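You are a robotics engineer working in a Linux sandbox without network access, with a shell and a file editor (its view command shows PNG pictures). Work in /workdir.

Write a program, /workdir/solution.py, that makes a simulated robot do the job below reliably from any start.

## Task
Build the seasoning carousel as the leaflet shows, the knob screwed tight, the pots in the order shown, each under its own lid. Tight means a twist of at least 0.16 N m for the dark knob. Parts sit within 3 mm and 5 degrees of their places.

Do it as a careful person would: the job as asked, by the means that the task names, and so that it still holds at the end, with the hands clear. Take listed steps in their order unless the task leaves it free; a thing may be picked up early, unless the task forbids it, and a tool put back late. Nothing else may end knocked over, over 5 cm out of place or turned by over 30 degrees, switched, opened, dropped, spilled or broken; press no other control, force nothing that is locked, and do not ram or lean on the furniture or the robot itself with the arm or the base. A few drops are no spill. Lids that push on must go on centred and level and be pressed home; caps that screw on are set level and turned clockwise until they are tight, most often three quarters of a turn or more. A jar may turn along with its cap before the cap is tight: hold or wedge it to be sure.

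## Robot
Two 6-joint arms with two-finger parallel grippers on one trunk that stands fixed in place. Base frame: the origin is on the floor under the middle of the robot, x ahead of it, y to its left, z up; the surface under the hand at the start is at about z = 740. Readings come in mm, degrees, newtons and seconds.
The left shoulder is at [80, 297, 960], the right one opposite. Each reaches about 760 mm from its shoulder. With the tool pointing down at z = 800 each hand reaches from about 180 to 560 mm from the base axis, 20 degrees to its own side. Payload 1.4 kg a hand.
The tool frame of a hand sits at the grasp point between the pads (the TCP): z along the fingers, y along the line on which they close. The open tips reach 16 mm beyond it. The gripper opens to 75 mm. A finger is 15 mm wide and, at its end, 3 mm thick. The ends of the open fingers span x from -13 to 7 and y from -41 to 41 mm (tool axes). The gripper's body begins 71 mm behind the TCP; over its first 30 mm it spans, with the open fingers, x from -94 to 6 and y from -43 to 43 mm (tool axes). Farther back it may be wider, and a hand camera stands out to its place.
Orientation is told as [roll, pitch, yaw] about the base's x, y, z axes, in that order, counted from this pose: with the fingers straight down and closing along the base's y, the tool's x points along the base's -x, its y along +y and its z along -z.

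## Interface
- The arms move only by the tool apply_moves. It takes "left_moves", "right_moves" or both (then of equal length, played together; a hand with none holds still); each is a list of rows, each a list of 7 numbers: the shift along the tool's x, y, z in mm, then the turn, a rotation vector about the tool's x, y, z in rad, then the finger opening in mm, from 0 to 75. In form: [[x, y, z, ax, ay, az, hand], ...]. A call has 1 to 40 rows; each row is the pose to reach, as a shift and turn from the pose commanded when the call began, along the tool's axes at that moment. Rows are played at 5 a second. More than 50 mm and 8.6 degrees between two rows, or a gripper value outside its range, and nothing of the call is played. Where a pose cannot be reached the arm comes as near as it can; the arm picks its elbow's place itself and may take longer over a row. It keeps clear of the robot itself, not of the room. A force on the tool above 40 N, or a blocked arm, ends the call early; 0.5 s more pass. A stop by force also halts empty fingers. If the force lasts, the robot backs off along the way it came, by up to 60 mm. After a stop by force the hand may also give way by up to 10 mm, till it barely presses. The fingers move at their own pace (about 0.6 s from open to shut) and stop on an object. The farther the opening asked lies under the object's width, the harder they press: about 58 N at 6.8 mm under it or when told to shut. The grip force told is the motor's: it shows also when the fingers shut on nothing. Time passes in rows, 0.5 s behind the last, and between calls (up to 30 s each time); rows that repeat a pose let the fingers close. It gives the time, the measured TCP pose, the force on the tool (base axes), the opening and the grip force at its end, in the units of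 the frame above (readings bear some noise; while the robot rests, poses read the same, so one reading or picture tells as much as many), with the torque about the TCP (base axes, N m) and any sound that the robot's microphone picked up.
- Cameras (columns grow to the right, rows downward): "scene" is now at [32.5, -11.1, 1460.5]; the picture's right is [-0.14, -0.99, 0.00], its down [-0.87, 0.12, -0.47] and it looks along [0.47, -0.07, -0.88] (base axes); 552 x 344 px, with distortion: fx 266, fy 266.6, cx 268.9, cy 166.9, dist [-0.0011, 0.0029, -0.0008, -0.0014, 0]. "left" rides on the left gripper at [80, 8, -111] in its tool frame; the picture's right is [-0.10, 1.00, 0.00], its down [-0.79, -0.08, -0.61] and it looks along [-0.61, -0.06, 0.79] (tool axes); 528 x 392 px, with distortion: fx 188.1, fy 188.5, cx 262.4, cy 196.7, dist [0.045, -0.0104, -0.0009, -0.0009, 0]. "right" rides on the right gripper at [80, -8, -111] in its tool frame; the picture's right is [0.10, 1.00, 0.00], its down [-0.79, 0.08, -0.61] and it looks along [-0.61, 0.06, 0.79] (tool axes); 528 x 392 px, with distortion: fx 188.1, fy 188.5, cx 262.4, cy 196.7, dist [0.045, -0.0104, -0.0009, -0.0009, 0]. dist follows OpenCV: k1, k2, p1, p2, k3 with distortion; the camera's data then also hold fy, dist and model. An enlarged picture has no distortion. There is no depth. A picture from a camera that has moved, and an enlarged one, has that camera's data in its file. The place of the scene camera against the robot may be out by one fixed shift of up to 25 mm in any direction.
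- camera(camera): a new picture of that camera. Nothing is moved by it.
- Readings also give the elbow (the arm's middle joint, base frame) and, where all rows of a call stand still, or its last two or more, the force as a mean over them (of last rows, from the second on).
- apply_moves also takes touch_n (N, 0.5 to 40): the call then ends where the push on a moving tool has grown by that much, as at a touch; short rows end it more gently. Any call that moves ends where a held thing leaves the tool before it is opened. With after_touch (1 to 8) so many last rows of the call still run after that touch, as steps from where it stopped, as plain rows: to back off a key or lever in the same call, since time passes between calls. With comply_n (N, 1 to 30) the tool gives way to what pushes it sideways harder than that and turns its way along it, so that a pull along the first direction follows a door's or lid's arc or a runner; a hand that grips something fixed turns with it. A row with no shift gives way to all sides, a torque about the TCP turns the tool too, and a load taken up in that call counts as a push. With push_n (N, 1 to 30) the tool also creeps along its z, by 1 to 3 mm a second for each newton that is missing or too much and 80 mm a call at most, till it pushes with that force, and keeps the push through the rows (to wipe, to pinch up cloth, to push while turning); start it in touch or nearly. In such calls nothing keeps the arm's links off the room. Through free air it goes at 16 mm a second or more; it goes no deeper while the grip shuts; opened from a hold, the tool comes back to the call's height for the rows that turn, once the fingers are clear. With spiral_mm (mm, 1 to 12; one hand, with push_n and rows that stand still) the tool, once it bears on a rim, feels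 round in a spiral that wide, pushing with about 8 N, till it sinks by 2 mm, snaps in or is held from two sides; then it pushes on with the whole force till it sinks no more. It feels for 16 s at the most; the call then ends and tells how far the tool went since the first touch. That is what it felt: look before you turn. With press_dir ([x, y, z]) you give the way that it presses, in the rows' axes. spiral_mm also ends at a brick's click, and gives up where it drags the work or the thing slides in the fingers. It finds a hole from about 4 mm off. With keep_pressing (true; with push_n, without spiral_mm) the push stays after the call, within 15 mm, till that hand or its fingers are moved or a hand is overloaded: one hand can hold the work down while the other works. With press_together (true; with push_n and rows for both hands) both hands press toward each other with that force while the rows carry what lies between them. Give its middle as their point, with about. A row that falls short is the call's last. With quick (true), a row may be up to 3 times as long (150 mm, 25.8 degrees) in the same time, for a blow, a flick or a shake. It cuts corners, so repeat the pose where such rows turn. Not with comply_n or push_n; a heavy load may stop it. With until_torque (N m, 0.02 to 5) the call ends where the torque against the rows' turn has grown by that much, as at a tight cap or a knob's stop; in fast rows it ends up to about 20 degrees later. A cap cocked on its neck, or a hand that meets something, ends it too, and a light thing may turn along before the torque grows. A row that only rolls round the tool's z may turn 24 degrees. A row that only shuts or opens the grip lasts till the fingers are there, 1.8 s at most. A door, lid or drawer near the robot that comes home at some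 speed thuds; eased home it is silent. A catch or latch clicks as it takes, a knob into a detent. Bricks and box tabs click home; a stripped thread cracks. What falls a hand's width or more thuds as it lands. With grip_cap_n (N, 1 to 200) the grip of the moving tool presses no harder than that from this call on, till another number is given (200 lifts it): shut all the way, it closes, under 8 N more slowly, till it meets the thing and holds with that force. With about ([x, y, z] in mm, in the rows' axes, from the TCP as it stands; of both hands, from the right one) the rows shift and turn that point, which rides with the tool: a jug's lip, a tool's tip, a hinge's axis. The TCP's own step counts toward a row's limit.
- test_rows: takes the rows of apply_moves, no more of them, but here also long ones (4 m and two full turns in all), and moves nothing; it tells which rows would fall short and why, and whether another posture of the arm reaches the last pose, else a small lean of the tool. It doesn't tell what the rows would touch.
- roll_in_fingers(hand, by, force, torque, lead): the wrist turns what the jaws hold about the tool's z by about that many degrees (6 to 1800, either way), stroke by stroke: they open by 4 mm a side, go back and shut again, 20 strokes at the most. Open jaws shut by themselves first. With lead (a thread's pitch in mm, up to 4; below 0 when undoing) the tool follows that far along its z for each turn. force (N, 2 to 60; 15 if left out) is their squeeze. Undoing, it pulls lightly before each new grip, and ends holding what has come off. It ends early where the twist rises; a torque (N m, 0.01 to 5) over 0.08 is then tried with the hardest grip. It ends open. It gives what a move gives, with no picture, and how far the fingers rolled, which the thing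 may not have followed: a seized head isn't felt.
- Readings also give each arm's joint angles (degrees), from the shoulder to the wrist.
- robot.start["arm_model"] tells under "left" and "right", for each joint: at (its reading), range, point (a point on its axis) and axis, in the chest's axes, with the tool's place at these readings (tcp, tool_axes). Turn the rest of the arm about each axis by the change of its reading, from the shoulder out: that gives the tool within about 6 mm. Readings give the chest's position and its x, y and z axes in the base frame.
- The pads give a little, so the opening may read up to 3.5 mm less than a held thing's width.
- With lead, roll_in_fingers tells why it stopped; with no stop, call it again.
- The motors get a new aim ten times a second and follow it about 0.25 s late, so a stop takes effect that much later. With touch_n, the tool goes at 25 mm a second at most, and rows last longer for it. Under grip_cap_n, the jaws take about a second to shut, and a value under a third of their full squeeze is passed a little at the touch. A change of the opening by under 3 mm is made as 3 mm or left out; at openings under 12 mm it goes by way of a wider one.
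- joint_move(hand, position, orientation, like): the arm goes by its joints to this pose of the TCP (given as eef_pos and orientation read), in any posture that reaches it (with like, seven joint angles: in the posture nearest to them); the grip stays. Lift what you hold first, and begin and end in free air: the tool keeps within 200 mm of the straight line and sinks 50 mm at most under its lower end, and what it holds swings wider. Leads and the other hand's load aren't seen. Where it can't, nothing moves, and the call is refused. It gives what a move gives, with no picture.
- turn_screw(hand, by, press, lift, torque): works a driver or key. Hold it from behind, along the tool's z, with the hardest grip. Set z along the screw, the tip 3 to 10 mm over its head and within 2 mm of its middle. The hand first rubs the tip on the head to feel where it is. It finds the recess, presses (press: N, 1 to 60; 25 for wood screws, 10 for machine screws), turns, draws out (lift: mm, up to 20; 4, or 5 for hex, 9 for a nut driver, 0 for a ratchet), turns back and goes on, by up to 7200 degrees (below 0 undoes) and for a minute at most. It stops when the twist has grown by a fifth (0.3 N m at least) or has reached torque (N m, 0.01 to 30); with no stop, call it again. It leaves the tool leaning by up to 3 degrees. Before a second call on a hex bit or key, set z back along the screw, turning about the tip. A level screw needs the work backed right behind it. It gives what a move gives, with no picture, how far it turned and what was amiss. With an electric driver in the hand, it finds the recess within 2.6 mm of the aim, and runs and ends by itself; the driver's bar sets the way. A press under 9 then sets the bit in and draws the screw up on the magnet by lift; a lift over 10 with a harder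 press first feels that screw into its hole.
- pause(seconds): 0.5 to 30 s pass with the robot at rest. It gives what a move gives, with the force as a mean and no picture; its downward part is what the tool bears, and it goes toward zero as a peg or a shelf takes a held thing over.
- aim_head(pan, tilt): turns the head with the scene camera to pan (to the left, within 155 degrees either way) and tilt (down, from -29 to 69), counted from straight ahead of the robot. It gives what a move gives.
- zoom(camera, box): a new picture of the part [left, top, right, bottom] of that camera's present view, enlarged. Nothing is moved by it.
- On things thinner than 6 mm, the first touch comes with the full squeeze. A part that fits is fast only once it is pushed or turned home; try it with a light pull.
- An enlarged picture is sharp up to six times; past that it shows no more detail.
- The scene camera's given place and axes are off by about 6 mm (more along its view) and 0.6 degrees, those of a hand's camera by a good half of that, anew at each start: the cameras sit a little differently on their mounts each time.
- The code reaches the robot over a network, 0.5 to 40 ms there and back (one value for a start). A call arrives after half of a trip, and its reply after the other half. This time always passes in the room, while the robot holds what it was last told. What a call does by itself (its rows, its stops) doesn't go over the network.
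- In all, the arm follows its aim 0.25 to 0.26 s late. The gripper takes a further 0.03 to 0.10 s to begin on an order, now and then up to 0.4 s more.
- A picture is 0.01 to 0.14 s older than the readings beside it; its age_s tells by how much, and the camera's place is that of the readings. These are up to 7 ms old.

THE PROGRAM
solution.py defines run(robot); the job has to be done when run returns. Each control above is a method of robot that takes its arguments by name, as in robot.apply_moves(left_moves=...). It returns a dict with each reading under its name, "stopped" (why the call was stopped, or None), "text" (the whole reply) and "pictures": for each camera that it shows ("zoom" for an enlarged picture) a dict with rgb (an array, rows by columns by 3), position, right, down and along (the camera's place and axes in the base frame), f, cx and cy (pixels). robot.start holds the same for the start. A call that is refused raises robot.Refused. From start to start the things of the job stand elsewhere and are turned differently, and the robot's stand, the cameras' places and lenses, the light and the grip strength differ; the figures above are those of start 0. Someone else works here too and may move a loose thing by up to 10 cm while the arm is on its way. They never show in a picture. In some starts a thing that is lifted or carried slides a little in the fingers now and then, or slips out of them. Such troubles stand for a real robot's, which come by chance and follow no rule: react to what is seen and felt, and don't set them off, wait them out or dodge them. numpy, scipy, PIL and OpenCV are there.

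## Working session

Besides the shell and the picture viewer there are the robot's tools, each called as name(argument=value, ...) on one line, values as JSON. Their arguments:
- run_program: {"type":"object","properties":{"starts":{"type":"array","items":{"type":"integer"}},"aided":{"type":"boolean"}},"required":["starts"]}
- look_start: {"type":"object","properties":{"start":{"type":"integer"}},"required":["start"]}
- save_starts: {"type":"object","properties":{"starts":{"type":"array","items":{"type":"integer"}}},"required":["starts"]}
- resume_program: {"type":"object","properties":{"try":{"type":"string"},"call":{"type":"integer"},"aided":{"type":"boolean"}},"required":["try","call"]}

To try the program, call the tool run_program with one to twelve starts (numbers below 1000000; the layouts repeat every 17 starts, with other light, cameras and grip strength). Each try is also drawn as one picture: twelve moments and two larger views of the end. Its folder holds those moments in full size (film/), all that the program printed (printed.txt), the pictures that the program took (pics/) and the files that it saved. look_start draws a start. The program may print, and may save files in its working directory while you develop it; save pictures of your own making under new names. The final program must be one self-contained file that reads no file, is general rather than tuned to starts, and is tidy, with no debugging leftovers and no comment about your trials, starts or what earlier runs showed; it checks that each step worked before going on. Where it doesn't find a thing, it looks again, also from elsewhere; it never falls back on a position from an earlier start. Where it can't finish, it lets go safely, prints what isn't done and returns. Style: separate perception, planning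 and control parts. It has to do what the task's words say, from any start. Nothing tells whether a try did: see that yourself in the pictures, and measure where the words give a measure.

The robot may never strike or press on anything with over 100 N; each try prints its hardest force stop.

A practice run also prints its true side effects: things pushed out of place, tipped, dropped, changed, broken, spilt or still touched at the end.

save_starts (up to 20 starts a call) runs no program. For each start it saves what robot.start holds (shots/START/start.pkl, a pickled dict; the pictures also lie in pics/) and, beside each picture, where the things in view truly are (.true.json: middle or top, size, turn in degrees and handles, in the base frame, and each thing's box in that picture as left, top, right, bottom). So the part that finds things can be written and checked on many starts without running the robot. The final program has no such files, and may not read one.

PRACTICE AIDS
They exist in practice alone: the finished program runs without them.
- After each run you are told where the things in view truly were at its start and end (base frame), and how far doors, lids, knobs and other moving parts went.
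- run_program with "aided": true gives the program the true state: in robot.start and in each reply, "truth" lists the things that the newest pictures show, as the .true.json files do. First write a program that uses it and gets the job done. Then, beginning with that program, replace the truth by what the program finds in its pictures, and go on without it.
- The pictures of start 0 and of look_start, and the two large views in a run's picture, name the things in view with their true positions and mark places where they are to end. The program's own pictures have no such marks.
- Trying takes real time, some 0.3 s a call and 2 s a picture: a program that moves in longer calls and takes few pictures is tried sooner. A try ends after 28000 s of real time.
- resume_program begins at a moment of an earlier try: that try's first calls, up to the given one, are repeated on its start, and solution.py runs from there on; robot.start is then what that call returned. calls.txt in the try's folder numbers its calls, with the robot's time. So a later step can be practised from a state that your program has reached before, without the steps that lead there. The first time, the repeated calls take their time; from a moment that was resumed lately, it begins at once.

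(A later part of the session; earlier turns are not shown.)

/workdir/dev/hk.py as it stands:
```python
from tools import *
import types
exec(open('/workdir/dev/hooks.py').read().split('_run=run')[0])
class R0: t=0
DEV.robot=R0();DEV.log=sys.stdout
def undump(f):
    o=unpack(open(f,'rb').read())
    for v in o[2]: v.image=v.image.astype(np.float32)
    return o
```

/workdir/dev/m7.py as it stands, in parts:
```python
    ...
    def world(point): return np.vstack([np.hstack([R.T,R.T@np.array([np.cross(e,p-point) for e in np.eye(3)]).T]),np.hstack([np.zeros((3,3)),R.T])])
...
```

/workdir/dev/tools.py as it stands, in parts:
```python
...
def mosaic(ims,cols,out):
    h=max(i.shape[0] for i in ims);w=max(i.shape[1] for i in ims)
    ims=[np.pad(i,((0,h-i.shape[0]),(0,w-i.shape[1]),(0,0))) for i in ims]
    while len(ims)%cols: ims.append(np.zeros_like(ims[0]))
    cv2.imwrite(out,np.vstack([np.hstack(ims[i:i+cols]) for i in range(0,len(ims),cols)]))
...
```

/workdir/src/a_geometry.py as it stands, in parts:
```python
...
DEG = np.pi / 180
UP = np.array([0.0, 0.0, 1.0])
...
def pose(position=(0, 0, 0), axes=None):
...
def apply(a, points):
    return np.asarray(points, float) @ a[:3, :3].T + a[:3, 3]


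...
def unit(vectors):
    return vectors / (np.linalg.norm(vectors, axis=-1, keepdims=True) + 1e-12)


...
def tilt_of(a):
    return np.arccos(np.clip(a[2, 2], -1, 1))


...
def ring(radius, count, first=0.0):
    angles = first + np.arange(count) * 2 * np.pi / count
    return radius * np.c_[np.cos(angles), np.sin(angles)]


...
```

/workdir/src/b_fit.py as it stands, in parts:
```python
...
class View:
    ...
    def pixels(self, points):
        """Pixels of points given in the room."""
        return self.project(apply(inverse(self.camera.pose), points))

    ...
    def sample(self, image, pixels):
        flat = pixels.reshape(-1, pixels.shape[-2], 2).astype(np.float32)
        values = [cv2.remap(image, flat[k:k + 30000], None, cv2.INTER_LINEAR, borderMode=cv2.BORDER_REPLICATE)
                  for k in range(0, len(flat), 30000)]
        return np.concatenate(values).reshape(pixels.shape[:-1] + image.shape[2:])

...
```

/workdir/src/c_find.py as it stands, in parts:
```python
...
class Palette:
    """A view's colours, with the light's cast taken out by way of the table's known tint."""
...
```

```bash
cd /workdir; for s in 17 19 21 25; do echo == $s; grep -E 'DROP|survey, lost|candidate' runs/042_start$s/log.txt | awk '$2>60 || $1>60' | grep -v 'candidate ball' | cut -c1-150; done; python - <<'E'
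import cv2,glob,numpy as np
ims=[]
for s in (17,19,21,25):
    f=sorted(glob.glob(f'runs/042_start{s}/o_*s.jpg'))
    f=[x for x in f if cv2.imread(x).shape[1]>1500][-1]
    ims.append(cv2.imread(f)[330:800,350:1700])
cv2.imwrite('pics/a.png',np.vstack(ims))
E
```

```text
== 17
#    63  102.6 candidate bush 0 [822.62 129.2  740.  ] 0.29 0.52 True yellow 0.50 0.84
#    63  102.6 candidate bush 97 [561.29 195.06 756.53] 0.64 0.88 True yellow 0.88 0.74
#    63  102.6 candidate bush 97 [513.08 658.38 756.53] 0.34 0.51 False green 0.00 0.18
#    63  102.6 candidate bush 97 [ 544.97 -578.39  756.53] 0.33 0.59 False red 0.00 0.09
#    63  102.6 candidate bush 97 [ 546.59 -651.93  756.53] 0.32 0.59 False red 0.00 0.09
#    63  102.6 candidate bush 97 [ 546.89 -634.52  756.53] 0.31 0.62 False red 0.00 0.09
  63  102.6 survey, lost ['bush'] missing []
#    85  147.8 candidate knob 90 [453.78 199.12 754.5 ] 0.60 0.80 True red 0.67 0.23
#    85  147.8 candidate knob 90 [481.05 185.91 754.5 ] 0.60 0.86 True red 0.69 0.23
#    85  147.8 candidate knob 90 [452.78 176.19 754.5 ] 0.37 0.54 True red 0.48 0.25
#    85  147.8 candidate knob 90 [ 485.76 -582.98  754.5 ] 0.37 0.46 True green 0.00 0.26
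#    85  147.8 candidate knob 90 [ 542.1  -695.83  754.5 ] 0.36 0.59 True red 0.00 0.08
#    85  147.8 candidate knob 90 [494.47 664.49 754.5 ] 0.36 0.48 True green 0.00 0.20
#    85  147.8 candidate knob 90 [ 517.54 -582.91  754.5 ] 0.35 0.53 True green 0.00 0.09
#    85  147.8 candidate knob 90 [835.14  11.32 754.5 ] 0.35 0.46 False green 0.00 1.32
#    85  147.8 candidate knob 90 [ 547.45 -665.45  754.5 ] 0.35 0.63 True red 0.00 0.08
  85  147.8 survey, lost ['knob'] missing []
#   109  195.8 candidate pot 0 [ 367.15 -284.03  740.  ] 0.87 0.95 True red 0.32 0.72
#   109  195.8 candidate pot 0 [ 526.78 -596.35  740.  ] 0.28 0.50 False green 0.00 0.10
#   109  195.8 candidate pot 90 [ 350.   -270.73  762.4 ] 0.63 0.59 True red 0.30 0.72
#   109  195.8 candidate pot 90 [ 382.92 -296.54  762.4 ] 0.59 0.54 True red 0.31 0.72
#   109  195.8 candidate pot 90 [590.5  644.42 762.4 ] 0.44 0.50 False blue 0.00 0.40
#   109  195.8 candidate pot 90 [618.61 671.75 762.4 ] 0.43 0.64 False blue 0.00 0.40
#   109  195.8 candidate pot 90 [837.37   0.9  762.4 ] 0.41 0.61 False green 0.00 1.33
#   109  195.8 candidate pot 90 [ 840.39 -130.3   762.4 ] 0.40 0.54 False green 0.00 1.24
#   109  195.8 candidate pot 90 [633.33 690.75 762.4 ] 0.40 0.64 False blue 0.00 0.40
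#   109  195.8 candidate pot 90 [ 505.66 -587.07  762.4 ] 0.37 0.49 False green 0.00 0.11
#   109  195.8 candidate pot 180 [ 367.16 -284.12  782.  ] 0.85 0.97 True red 0.32 0.72
 109  195.8 survey, lost ['red pot'] missing []
#   133  246.8 candidate pot 90 [ 490.56 -193.94  762.4 ] 0.73 0.76 True yellow 0.95 1.23
#   133  246.8 candidate pot 90 [ 532.45 -195.45  762.4 ] 0.71 0.71 True yellow 0.95 1.23
#   133  246.8 candidate pot 90 [591.98 646.49 762.4 ] 0.45 0.49 False blue 0.00 0.40
#   133  246.8 candidate pot 90 [626.62 682.15 762.4 ] 0.41 0.65 False blue 0.00 0.40
#   133  246.8 candidate pot 90 [837.47   0.94 762.4 ] 0.41 0.57 False green 0.00 1.32
#   133  246.8 candidate pot 90 [ 840.47 -129.5   762.4 ] 0.41 0.47 False green 0.00 1.24
#   133  246.8 candidate pot 90 [640.33 699.82 762.4 ] 0.39 0.65 False blue 0.00 0.41
#   133  246.8 candidate pot 90 [ 505.49 -586.56  762.4 ] 0.39 0.45 False green 0.00 0.11
#   133  246.8 candidate pot 90 [544.73 717.99 762.4 ] 0.37 0.48 False blue 0.00 0.37
 133  246.8 survey, lost ['yellow pot'] missing []
#   157  300.0 candidate lid 0 [ 573.19 -267.57  740.  ] 0.76 0.89 True blue 0.93 0.94
#   157  300.0 candidate lid 0 [ 550.21 -701.8   740.  ] 0.32 0.51 False yellow 0.00 0.08
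#   157  300.0 candidate lid 0 [ 550.87 -656.23  740.  ] 0.30 0.48 False yellow 0.00 0.09
#   157  300.0 candidate lid 0 [ 462.51 -320.84  740.  ] 0.27 0.67 True yellow 0.86 1.24
 157  300.0 survey, lost ['blue lid'] missing []
#   181  327.7 candidate lid 0 [ 617.44 -374.71  740.  ] 0.47 0.49 True green 1.00 0.72
#   181  327.7 candidate lid 0 [ 550.24 -716.87  740.  ] 0.31 0.46 False blue 0.00 0.08
#   181  327.7 candidate lid 0 [ 567.75 -265.89  740.  ] 0.29 0.81 True blue 0.78 0.93
#   181  327.7 candidate lid 0 [ 551.64 -636.17  740.  ] 0.28 0.48 False red 0.00 0.09
#   181  327.7 candidate lid 0 [ 462.58 -320.95  740.  ] 0.27 0.67 True yellow 0.86 1.24
#   181  327.7 candidate lid 0 [ 635.5  -164.18  746.  ] 0.25 0.46 True yellow 1.00 1.08
 181  327.7 survey, lost ['green lid'] missing ['green lid']
 181  327.7 DROPPED [('bush', 97), ('knob', 90), ('red pot', 180), ('yellow pot', 90), ('blue lid', 0), ('green lid', None)]
== 19
  60  102.0 survey, lost ['bush'] missing []
#    84  154.8 candidate knob 0 [573.56 575.29 740.  ] 0.37 0.50 True green 0.00 0.07
#    84  154.8 candidate knob 90 [369.13 360.82 754.5 ] 0.66 0.73 True red 0.68 0.18
#    84  154.8 candidate knob 90 [399.55 359.19 754.5 ] 0.63 0.82 True red 0.69 0.18
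#    84  154.8 candidate knob 90 [382.25 339.49 754.5 ] 0.47 0.49 True red 0.53 0.19
#    84  154.8 candidate knob 90 [564.47 564.34 754.5 ] 0.41 0.58 True yellow 0.00 0.07
#    84  154.8 candidate knob 90 [581.94 585.53 754.5 ] 0.39 0.56 True yellow 0.00 0.07
#    84  154.8 candidate knob 90 [ 559.82 -672.72  754.5 ] 0.37 0.51 True red 0.00 0.08
#    84  154.8 candidate knob 90 [378.62 370.54 754.5 ] 0.36 0.47 True red 0.47 0.20
#    84  154.8 candidate knob 90 [ 563.23 -702.33  754.5 ] 0.36 0.53 True red 0.00 0.08
#    84  154.8 candidate knob 90 [564.27 586.67 754.5 ] 0.35 0.65 True red 0.00 0.08
#    84  154.8 candidate knob 90 [590.78 568.94 754.5 ] 0.34 0.65 True blue 0.00 0.08
#    84  154.8 candidate knob 180 [570.3  571.68 774.  ] 0.41 0.55 True green 0.00 0.07
  84  154.8 survey, lost ['knob'] missing []
#   106  198.8 candidate pot 0 [ 544.13 -693.24  740.  ] 0.26 0.60 False green 0.00 0.09
#   106  198.8 candidate pot 90 [ 425.41 -117.97  762.4 ] 0.65 0.78 True red 0.71 1.04
#   106  198.8 candidate pot 90 [ 466.03 -107.6   762.4 ] 0.64 0.72 True red 0.71 1.04
#   106  198.8 candidate pot 90 [603.85 569.37 762.4 ] 0.40 0.56 False blue 0.00 0.27
#   106  198.8 candidate pot 90 [567.71 651.   762.4 ] 0.38 0.54 False blue 0.00 0.35
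#   106  198.8 candidate pot 90 [658.33 627.71 762.4 ] 0.36 0.45 False blue 0.00 0.38
#   106  198.8 candidate pot 180 [ 543.71 -691.89  782.  ] 0.28 0.47 False green 0.00 0.10
 106  198.8 survey, lost ['red pot'] missing []
#   128  248.6 candidate pot 0 [ 561.82 -215.61  740.  ] 0.88 0.96 True yellow 0.43 0.82
#   128  248.6 candidate pot 90 [ 540.28 -211.33  762.4 ] 0.69 0.64 True yellow 0.42 0.82
#   128  248.6 candidate pot 90 [ 579.95 -223.15  762.4 ] 0.66 0.64 True yellow 0.42 0.82
#   128  248.6 candidate pot 90 [ 611.24 -237.41  762.4 ] 0.59 0.48 False green 0.00 1.06
#   128  248.6 candidate pot 90 [ 554.12 -234.35  762.4 ] 0.58 0.51 True yellow 0.43 0.84
#   128  248.6 candidate pot 90 [ 566.86 -194.59  762.4 ] 0.54 0.52 True yellow 0.44 0.84
#   128  248.6 candidate pot 90 [611.15 578.15 762.4 ] 0.41 0.52 False blue 0.00 0.35
#   128  248.6 candidate pot 90 [562.24 644.43 762.4 ] 0.40 0.52 False blue 0.00 0.35
#   128  248.6 candidate pot 90 [ 522.99 -681.03  762.4 ] 0.37 0.64 False green 0.00 0.10
#   128  248.6 candidate pot 90 [543.05 626.1  762.4 ] 0.37 0.58 False blue 0.00 0.32
#   128  248.6 candidate pot 180 [ 561.87 -215.65  782.  ] 0.86 0.95 True yellow 0.43 0.82
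 128  248.6 survey, lost ['yellow pot'] missing []
#   152  301.4 candidate lid 0 [332.61 -48.93 740.  ] 0.79 0.85 True blue 0.92 1.00
#   152  301.4 candidate lid 0 [ 533.84 -542.52  740.  ] 0.35 0.82 True green 0.86 0.70
#   152  301.4 candidate lid 0 [ 435.51 -475.24  740.  ] 0.31 0.76 True yellow 0.91 1.17
#   152  301.4 candidate lid 0 [ 415.53 -207.25  740.  ] 0.27 0.75 True red 0.73 1.11
#   152  301.4 candidate lid 0 [ 760.94 -218.45  752.3 ] 0.26 0.50 True yellow 1.00 1.04
 152  301.4 survey, lost ['blue lid'] missing []
#   175  326.9 candidate lid 0 [ 474.86 -382.29  740.  ] 0.73 0.92 True green 0.87 0.83
#   175  326.9 candidate lid 0 [ 435.53 -475.23  740.  ] 0.31 0.76 True yellow 0.91 1.18
#   175  326.9 candidate lid 0 [ 415.57 -207.16  740.  ] 0.27 0.74 True red 0.73 1.11
#   175  326.9 candidate lid 0 [ 678.85 -127.29  746.  ] 0.26 0.47 True yellow 1.00 1.14
#   175  326.9 candidate lid 0 [329.01 -48.5  740.  ] 0.25 0.71 True blue 0.79 0.99
 175  326.9 survey, lost ['green lid'] missing []
 175  326.9 DROPPED [('bush', 0), ('knob', 90), ('red pot', 90), ('yellow pot', 0), ('blue lid', 0), ('green lid', 0)]
== 21
  60   97.0 survey, lost ['bush', 'ball 4', 'ball 8'] missing []
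#    82  140.8 candidate knob 0 [452.43 479.47 740.  ] 0.84 0.95 True yellow 0.40 0.19
#    82  140.8 candidate knob 0 [832.51 141.26 740.  ] 0.34 0.50 False yellow 0.49 0.83
#    82  140.8 candidate knob 0 [ 541.32 -578.35  740.  ] 0.26 0.52 True green 0.00 0.09
#    82  140.8 candidate knob 90 [442.81 468.74 754.5 ] 0.71 0.79 True yellow 0.40 0.19
#    82  140.8 candidate knob 90 [462.52 491.14 754.5 ] 0.65 0.70 True yellow 0.39 0.19
#    82  140.8 candidate knob 90 [ 526.31 -572.41  754.5 ] 0.40 0.58 True green 0.00 0.09
#    82  140.8 candidate knob 90 [ 541.24 -696.08  754.5 ] 0.37 0.50 True blue 0.00 0.07
#    82  140.8 candidate knob 90 [ 541.35 -648.72  754.5 ] 0.37 0.58 True blue 0.00 0.08
#    82  140.8 candidate knob 90 [ 544.   -565.07  754.5 ] 0.36 0.57 True red 0.00 0.08
#    82  140.8 candidate knob 90 [ 541.27 -631.08  754.5 ] 0.35 0.45 True blue 0.00 0.08
#    82  140.8 candidate knob 90 [ 556.79 -571.99  754.5 ] 0.34 0.49 True green 0.00 0.09
#    82  140.8 candidate knob 180 [450.09 476.72 774.  ] 0.84 0.98 True yellow 0.39 0.18
#    82  140.8 candidate knob 180 [830.35 -56.78 774.  ] 0.34 0.46 False yellow 0.71 0.73
  82  140.8 survey, lost ['knob'] missing []
#   106  186.9 candidate pot 0 [ 538.38 -230.46  740.  ] 0.85 0.97 True red 0.41 0.72
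#   106  186.9 candidate pot 0 [ 613.44 -132.26  746.  ] 0.25 0.46 True yellow 0.98 1.10
#   106  186.9 candidate pot 90 [ 518.07 -221.71  762.4 ] 0.66 0.73 True red 0.40 0.72
#   106  186.9 candidate pot 90 [ 556.16 -238.31  762.4 ] 0.64 0.61 True red 0.40 0.72
#   106  186.9 candidate pot 90 [ 587.2  -252.93  762.4 ] 0.56 0.54 False green 0.00 0.96
#   106  186.9 candidate pot 90 [ 529.44 -249.22  762.4 ] 0.54 0.52 True red 0.42 0.71
#   106  186.9 candidate pot 90 [624.57 673.05 762.4 ] 0.46 0.65 False blue 0.00 0.42
#   106  186.9 candidate pot 90 [641.71 695.25 762.4 ] 0.43 0.63 False blue 0.00 0.43
#   106  186.9 candidate pot 90 [825.5   92.79 762.4 ] 0.41 0.52 False green 0.00 1.33
#   106  186.9 candidate pot 90 [ 503.95 -575.96  762.4 ] 0.39 0.47 False green 0.00 0.10
#   106  186.9 candidate pot 180 [ 538.43 -230.53  782.  ] 0.84 0.96 True red 0.41 0.72
 106  186.9 survey, lost ['red pot'] missing []
#   128  233.6 candidate pot 0 [ 339.63 -225.04  740.  ] 0.90 0.96 True yellow 0.32 0.81
#   128  233.6 candidate pot 0 [ 613.68 -132.38  746.  ] 0.26 0.48 True yellow 0.98 1.10
#   128  233.6 candidate pot 90 [ 323.76 -239.18  762.4 ] 0.51 0.50 True yellow 0.35 0.82
#   128  233.6 candidate pot 90 [ 345.2 -203.1  762.4] 0.51 0.45 True yellow 0.35 0.82
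#   128  233.6 candidate pot 90 [623.49 671.66 762.4 ] 0.45 0.62 False blue 0.00 0.43
#   128  233.6 candidate pot 90 [825.72  92.73 762.4 ] 0.41 0.54 False green 0.00 1.33
#   128  233.6 candidate pot 90 [ 841.32 -119.91  762.4 ] 0.38 0.55 False green 0.00 1.26
#   128  233.6 candidate pot 90 [555.73 721.36 762.4 ] 0.38 0.64 False blue 0.00 0.39
#   128  233.6 candidate pot 90 [ 505.51 -575.13  762.4 ] 0.37 0.46 False green 0.00 0.10
#   128  233.6 candidate pot 180 [ 339.6  -225.09  782.  ] 0.88 0.94 True yellow 0.32 0.81
#   128  233.6 candidate pot 180 [834.56 130.37 782.  ] 0.30 0.46 True yellow 0.52 0.89
 128  233.6 survey, lost ['yellow pot'] missing []
#   151  285.6 candidate lid 0 [ 499.18 -201.31  740.  ] 0.49 0.47 True blue 0.99 0.87
#   151  285.6 candidate lid 0 [ 549.77 -580.54  740.  ] 0.36 0.45 False blue 0.00 0.09
#   151  285.6 candidate lid 0 [ 548.73 -714.09  740.  ] 0.30 0.50 False blue 0.00 0.08
#   151  285.6 candidate lid 0 [ 457.81 -114.16  740.  ] 0.29 0.80 True green 0.62 0.94
#   151  285.6 candidate lid 0 [ 550.97 -628.58  740.  ] 0.29 0.47 False blue 0.00 0.08
 151  285.6 survey, lost ['blue lid'] missing ['blue lid']
#   177  313.7 candidate lid 0 [ 446.94 -288.12  740.  ] 0.74 0.96 True green 0.85 0.83
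#   177  313.7 candidate lid 0 [ 550.95 -674.24  740.  ] 0.29 0.50 False blue 0.00 0.08
 177  313.7 survey, lost ['green lid', 'blue lid'] missing ['blue lid']
 177  313.7 DROPPED [('bush', 97), ('knob', 180), ('red pot', 0), ('yellow pot', 0), ('blue lid', None), ('green lid', 0)]
== 25
#    62  101.3 candidate bush 0 [835.    85.69 740.  ] 0.29 0.55 True yellow 0.50 0.85
#    62  101.3 candidate bush 97 [549.89 147.45 756.53] 0.57 0.91 True yellow 0.88 0.74
#    62  101.3 candidate bush 97 [ 546.99 -668.65  756.53] 0.35 0.61 False blue 0.00 0.09
#    62  101.3 candidate bush 97 [ 549.03 -618.97  756.53] 0.32 0.50 False red 0.00 0.10
#    62  101.3 candidate bush 97 [ 547.3  -643.81  756.53] 0.32 0.52 False red 0.00 0.09
  62  101.3 survey, lost ['bush'] missing []
#    90  154.1 candidate knob 0 [389.51 138.69 740.  ] 0.84 0.84 True yellow 0.53 0.31
#    90  154.1 candidate knob 90 [374.13 135.35 754.5 ] 0.59 0.46 True yellow 0.48 0.32
#    90  154.1 candidate knob 90 [ 533.59 -625.06  754.5 ] 0.41 0.59 True green 0.00 0.09
#    90  154.1 candidate knob 90 [ 546.26 -697.87  754.5 ] 0.40 0.54 True red 0.00 0.08
#    90  154.1 candidate knob 90 [ 546.56 -617.55  754.5 ] 0.39 0.56 True red 0.00 0.09
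#    90  154.1 candidate knob 90 [ 546.39 -664.27  754.5 ] 0.37 0.51 True red 0.00 0.09
#    90  154.1 candidate knob 90 [ 548.61 -647.75  754.5 ] 0.36 0.54 True red 0.00 0.09
#    90  154.1 candidate knob 180 [387.64 137.91 774.  ] 0.83 0.86 True yellow 0.53 0.31
#    90  154.1 candidate knob 180 [ 835.   -109.56  774.  ] 0.34 0.48 False yellow 0.65 0.73
#    90  154.1 candidate knob 180 [835.29 -92.83 774.  ] 0.31 0.47 False yellow 0.59 0.70
  90  154.1 survey, lost ['knob'] missing []
#   113  195.9 candidate pot 90 [ 352.13 -281.57  762.4 ] 0.67 0.70 True red 0.80 0.99
#   113  195.9 candidate pot 90 [ 389.77 -262.45  762.4 ] 0.67 0.76 True red 0.80 0.99
#   113  195.9 candidate pot 90 [587.79 604.02 762.4 ] 0.47 0.62 False blue 0.00 0.41
#   113  195.9 candidate pot 90 [628.43 647.12 762.4 ] 0.42 0.63 False blue 0.00 0.43
#   113  195.9 candidate pot 90 [648.31 671.48 762.4 ] 0.41 0.63 False blue 0.00 0.44
#   113  195.9 candidate pot 90 [836.42  40.78 762.4 ] 0.38 0.47 False green 0.00 1.32
#   113  195.9 candidate pot 90 [836.39 -42.86 762.4 ] 0.37 0.52 False green 0.00 1.32
#   113  195.9 candidate pot 90 [557.19 696.71 762.4 ] 0.37 0.48 False blue 0.00 0.40
#   113  195.9 candidate pot 180 [532.33 637.78 782.  ] 0.28 0.46 False blue 0.00 0.24
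 113  195.9 survey, lost ['red pot'] missing []
#   137  246.5 candidate pot 0 [ 559.98 -216.84  740.  ] 0.87 0.97 True yellow 0.44 0.83
#   137  246.5 candidate pot 90 [ 539.42 -208.9   762.4 ] 0.68 0.78 True yellow 0.43 0.83
#   137  246.5 candidate pot 90 [ 578.34 -224.25  762.4 ] 0.65 0.63 True yellow 0.43 0.83
#   137  246.5 candidate pot 90 [ 552.66 -235.9   762.4 ] 0.58 0.58 True yellow 0.43 0.84
#   137  246.5 candidate pot 90 [ 609.43 -237.41  762.4 ] 0.58 0.60 True yellow 0.08 0.95
#   137  246.5 candidate pot 90 [ 565.55 -196.05  762.4 ] 0.53 0.56 True yellow 0.44 0.84
#   137  246.5 candidate pot 90 [587.72 603.97 762.4 ] 0.48 0.56 False blue 0.00 0.41
#   137  246.5 candidate pot 90 [648.26 671.44 762.4 ] 0.41 0.62 False blue 0.00 0.44
#   137  246.5 candidate pot 90 [628.64 647.34 762.4 ] 0.39 0.63 False blue 0.00 0.43
#   137  246.5 candidate pot 90 [836.44  40.86 762.4 ] 0.38 0.48 False green 0.00 1.32
#   137  246.5 candidate pot 90 [836.59 -42.87 762.4 ] 0.38 0.49 False green 0.00 1.32
#   137  246.5 candidate pot 180 [ 559.98 -216.92  782.  ] 0.85 0.96 True yellow 0.44 0.83
#   137  246.5 candidate pot 180 [ 589.95 -230.2   782.  ] 0.35 0.46 True yellow 0.06 0.95
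 137  246.5 survey, lost ['yellow pot'] missing []
#   162  300.4 candidate lid 0 [ 418.57 -180.66  740.  ] 0.75 0.91 True blue 0.85 0.98
#   162  300.4 candidate lid 0 [ 554.55 -636.1   740.  ] 0.38 0.55 False red 0.00 0.09
#   162  300.4 candidate lid 0 [ 493.96 -437.07  740.  ] 0.30 0.81 True green 0.80 0.76
#   162  300.4 candidate lid 0 [ 500.18 -310.51  740.  ] 0.28 0.79 True red 0.78 1.04
#   162  300.4 candidate lid 0 [ 328.89 -241.96  740.  ] 0.27 0.70 True yellow 0.86 1.32
 162  300.4 survey, lost ['blue lid'] missing []
#   186  323.2 candidate lid 0 [ 492.67 -418.81  740.  ] 0.74 0.92 True green 0.92 0.79
#   186  323.2 candidate lid 0 [ 553.57 -634.87  740.  ] 0.36 0.57 False red 0.00 0.09
#   186  323.2 candidate lid 0 [ 500.12 -310.53  740.  ] 0.29 0.81 True red 0.79 1.04
#   186  323.2 candidate lid 0 [ 552.93 -684.42  740.  ] 0.29 0.47 False red 0.00 0.09
#   186  323.2 candidate lid 0 [ 328.88 -241.89  740.  ] 0.27 0.71 True yellow 0.86 1.32
#   186  323.2 candidate lid 0 [ 414.59 -179.48  740.  ] 0.26 0.85 True blue 0.69 0.99
 186  323.2 survey, lost ['green lid'] missing []
 186  323.2 DROPPED [('bush', 97), ('knob', 180), ('red pot', 90), ('yellow pot', 0), ('blue lid', 0), ('green lid', 0)]
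```

View /workdir/pics/a.png

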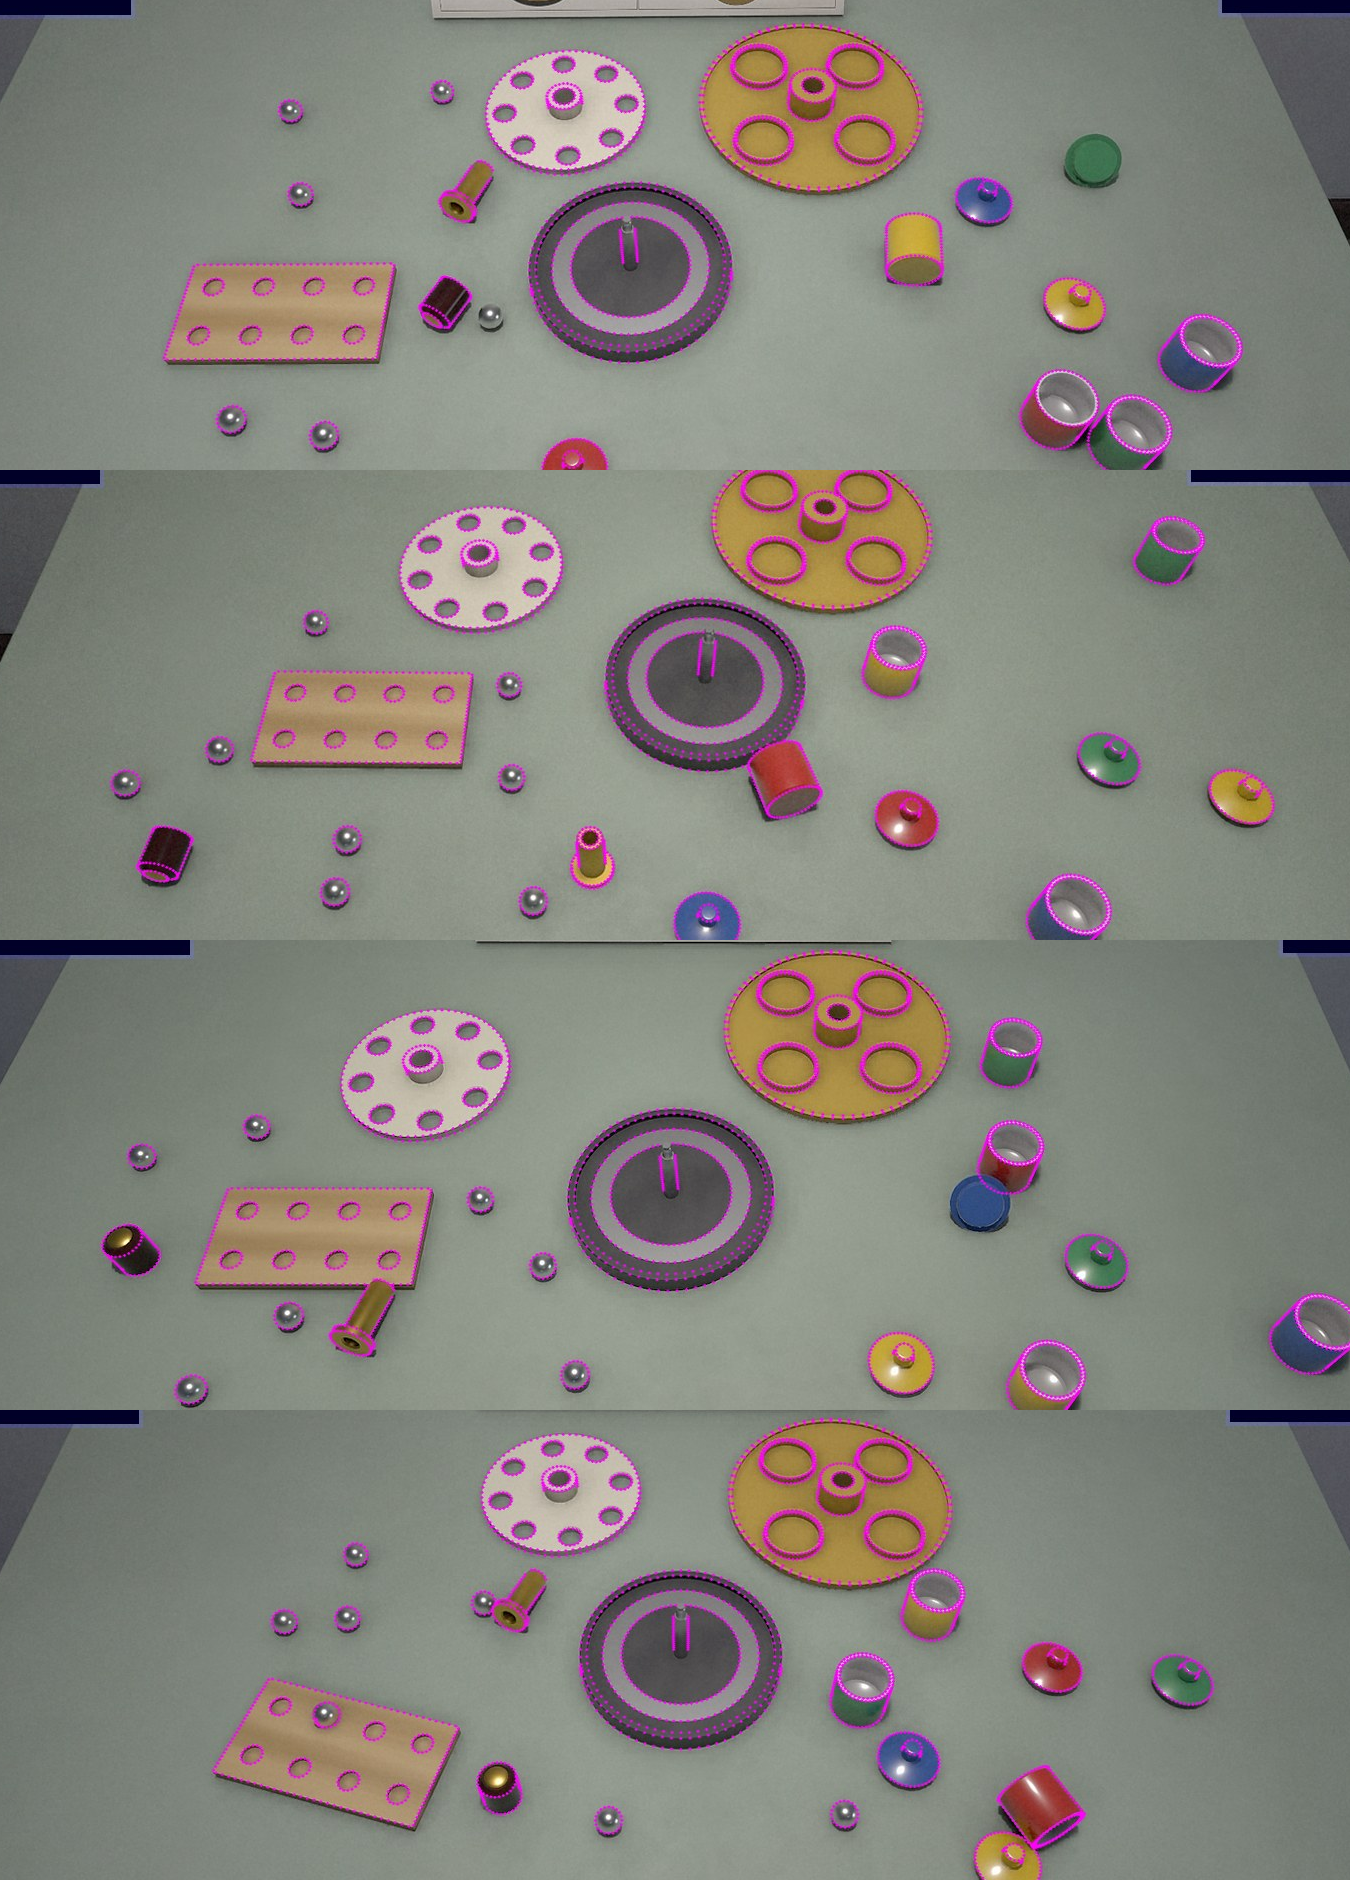

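```bash
cd /workdir/dev; cat > t83.py <<'E'
from hk import *
note=lambda *a,**k:0
ims=[]
for run in sorted(glob.glob('/workdir/runs/%s*'%sys.argv[1])):
    f=sorted(glob.glob(run+'/d_*.bin'))[-1]
    job,arm,views,loose=undump(f);v=views[0];pal=Palette(v)
    for b in job.world.things:
        if b.kind in('pot','knob') and (b.fallen or b.kind=='knob'):
            ax=b.pose[:3,2];mid=apply(b.pose,UP*b.shape.height/2);c=unit(v.camera.position-mid)@ax
            end=apply(b.pose,np.c_[np.vstack([ring(.2*b.shape.radius,6),ring(.45*b.shape.radius,12)]),np.full(18,b.shape.height*(c>0))])
            print(run[-2:],b.name,round(tilt_of(b.pose)/DEG),'facing %.2f'%c,np.median(v.sample(pal.hsv,v.pixels(end)),axis=0))
            x,y=v.pixels(mid).astype(int)
            ims.append(cv2.resize((255*(v.image[y-50:y+50,x-50:x+50,::-1]/255)**.7).astype(np.uint8),None,fx=3,fy=3,interpolation=cv2.INTER_CUBIC))
mosaic(ims,5,'/workdir/pics/a.png')
E
python t83.py 042
```

```text
17 red pot 180 facing -0.85 [146.02   0.06   0.73]
17 yellow pot 90 facing -0.56 [57.12  0.54  0.65]
17 knob 90 facing 0.33 [55.46  0.62  0.67]
19 red pot 90 facing -0.44 [34.36  0.24  0.52]
19 knob 90 facing 0.34 [56.08  0.63  0.55]
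21 knob 180 facing -0.75 [47.88  0.71  0.53]
25 red pot 90 facing 0.20 [175.28   0.12   0.31]
25 knob 180 facing -0.89 [46.58  0.72  0.97]
```

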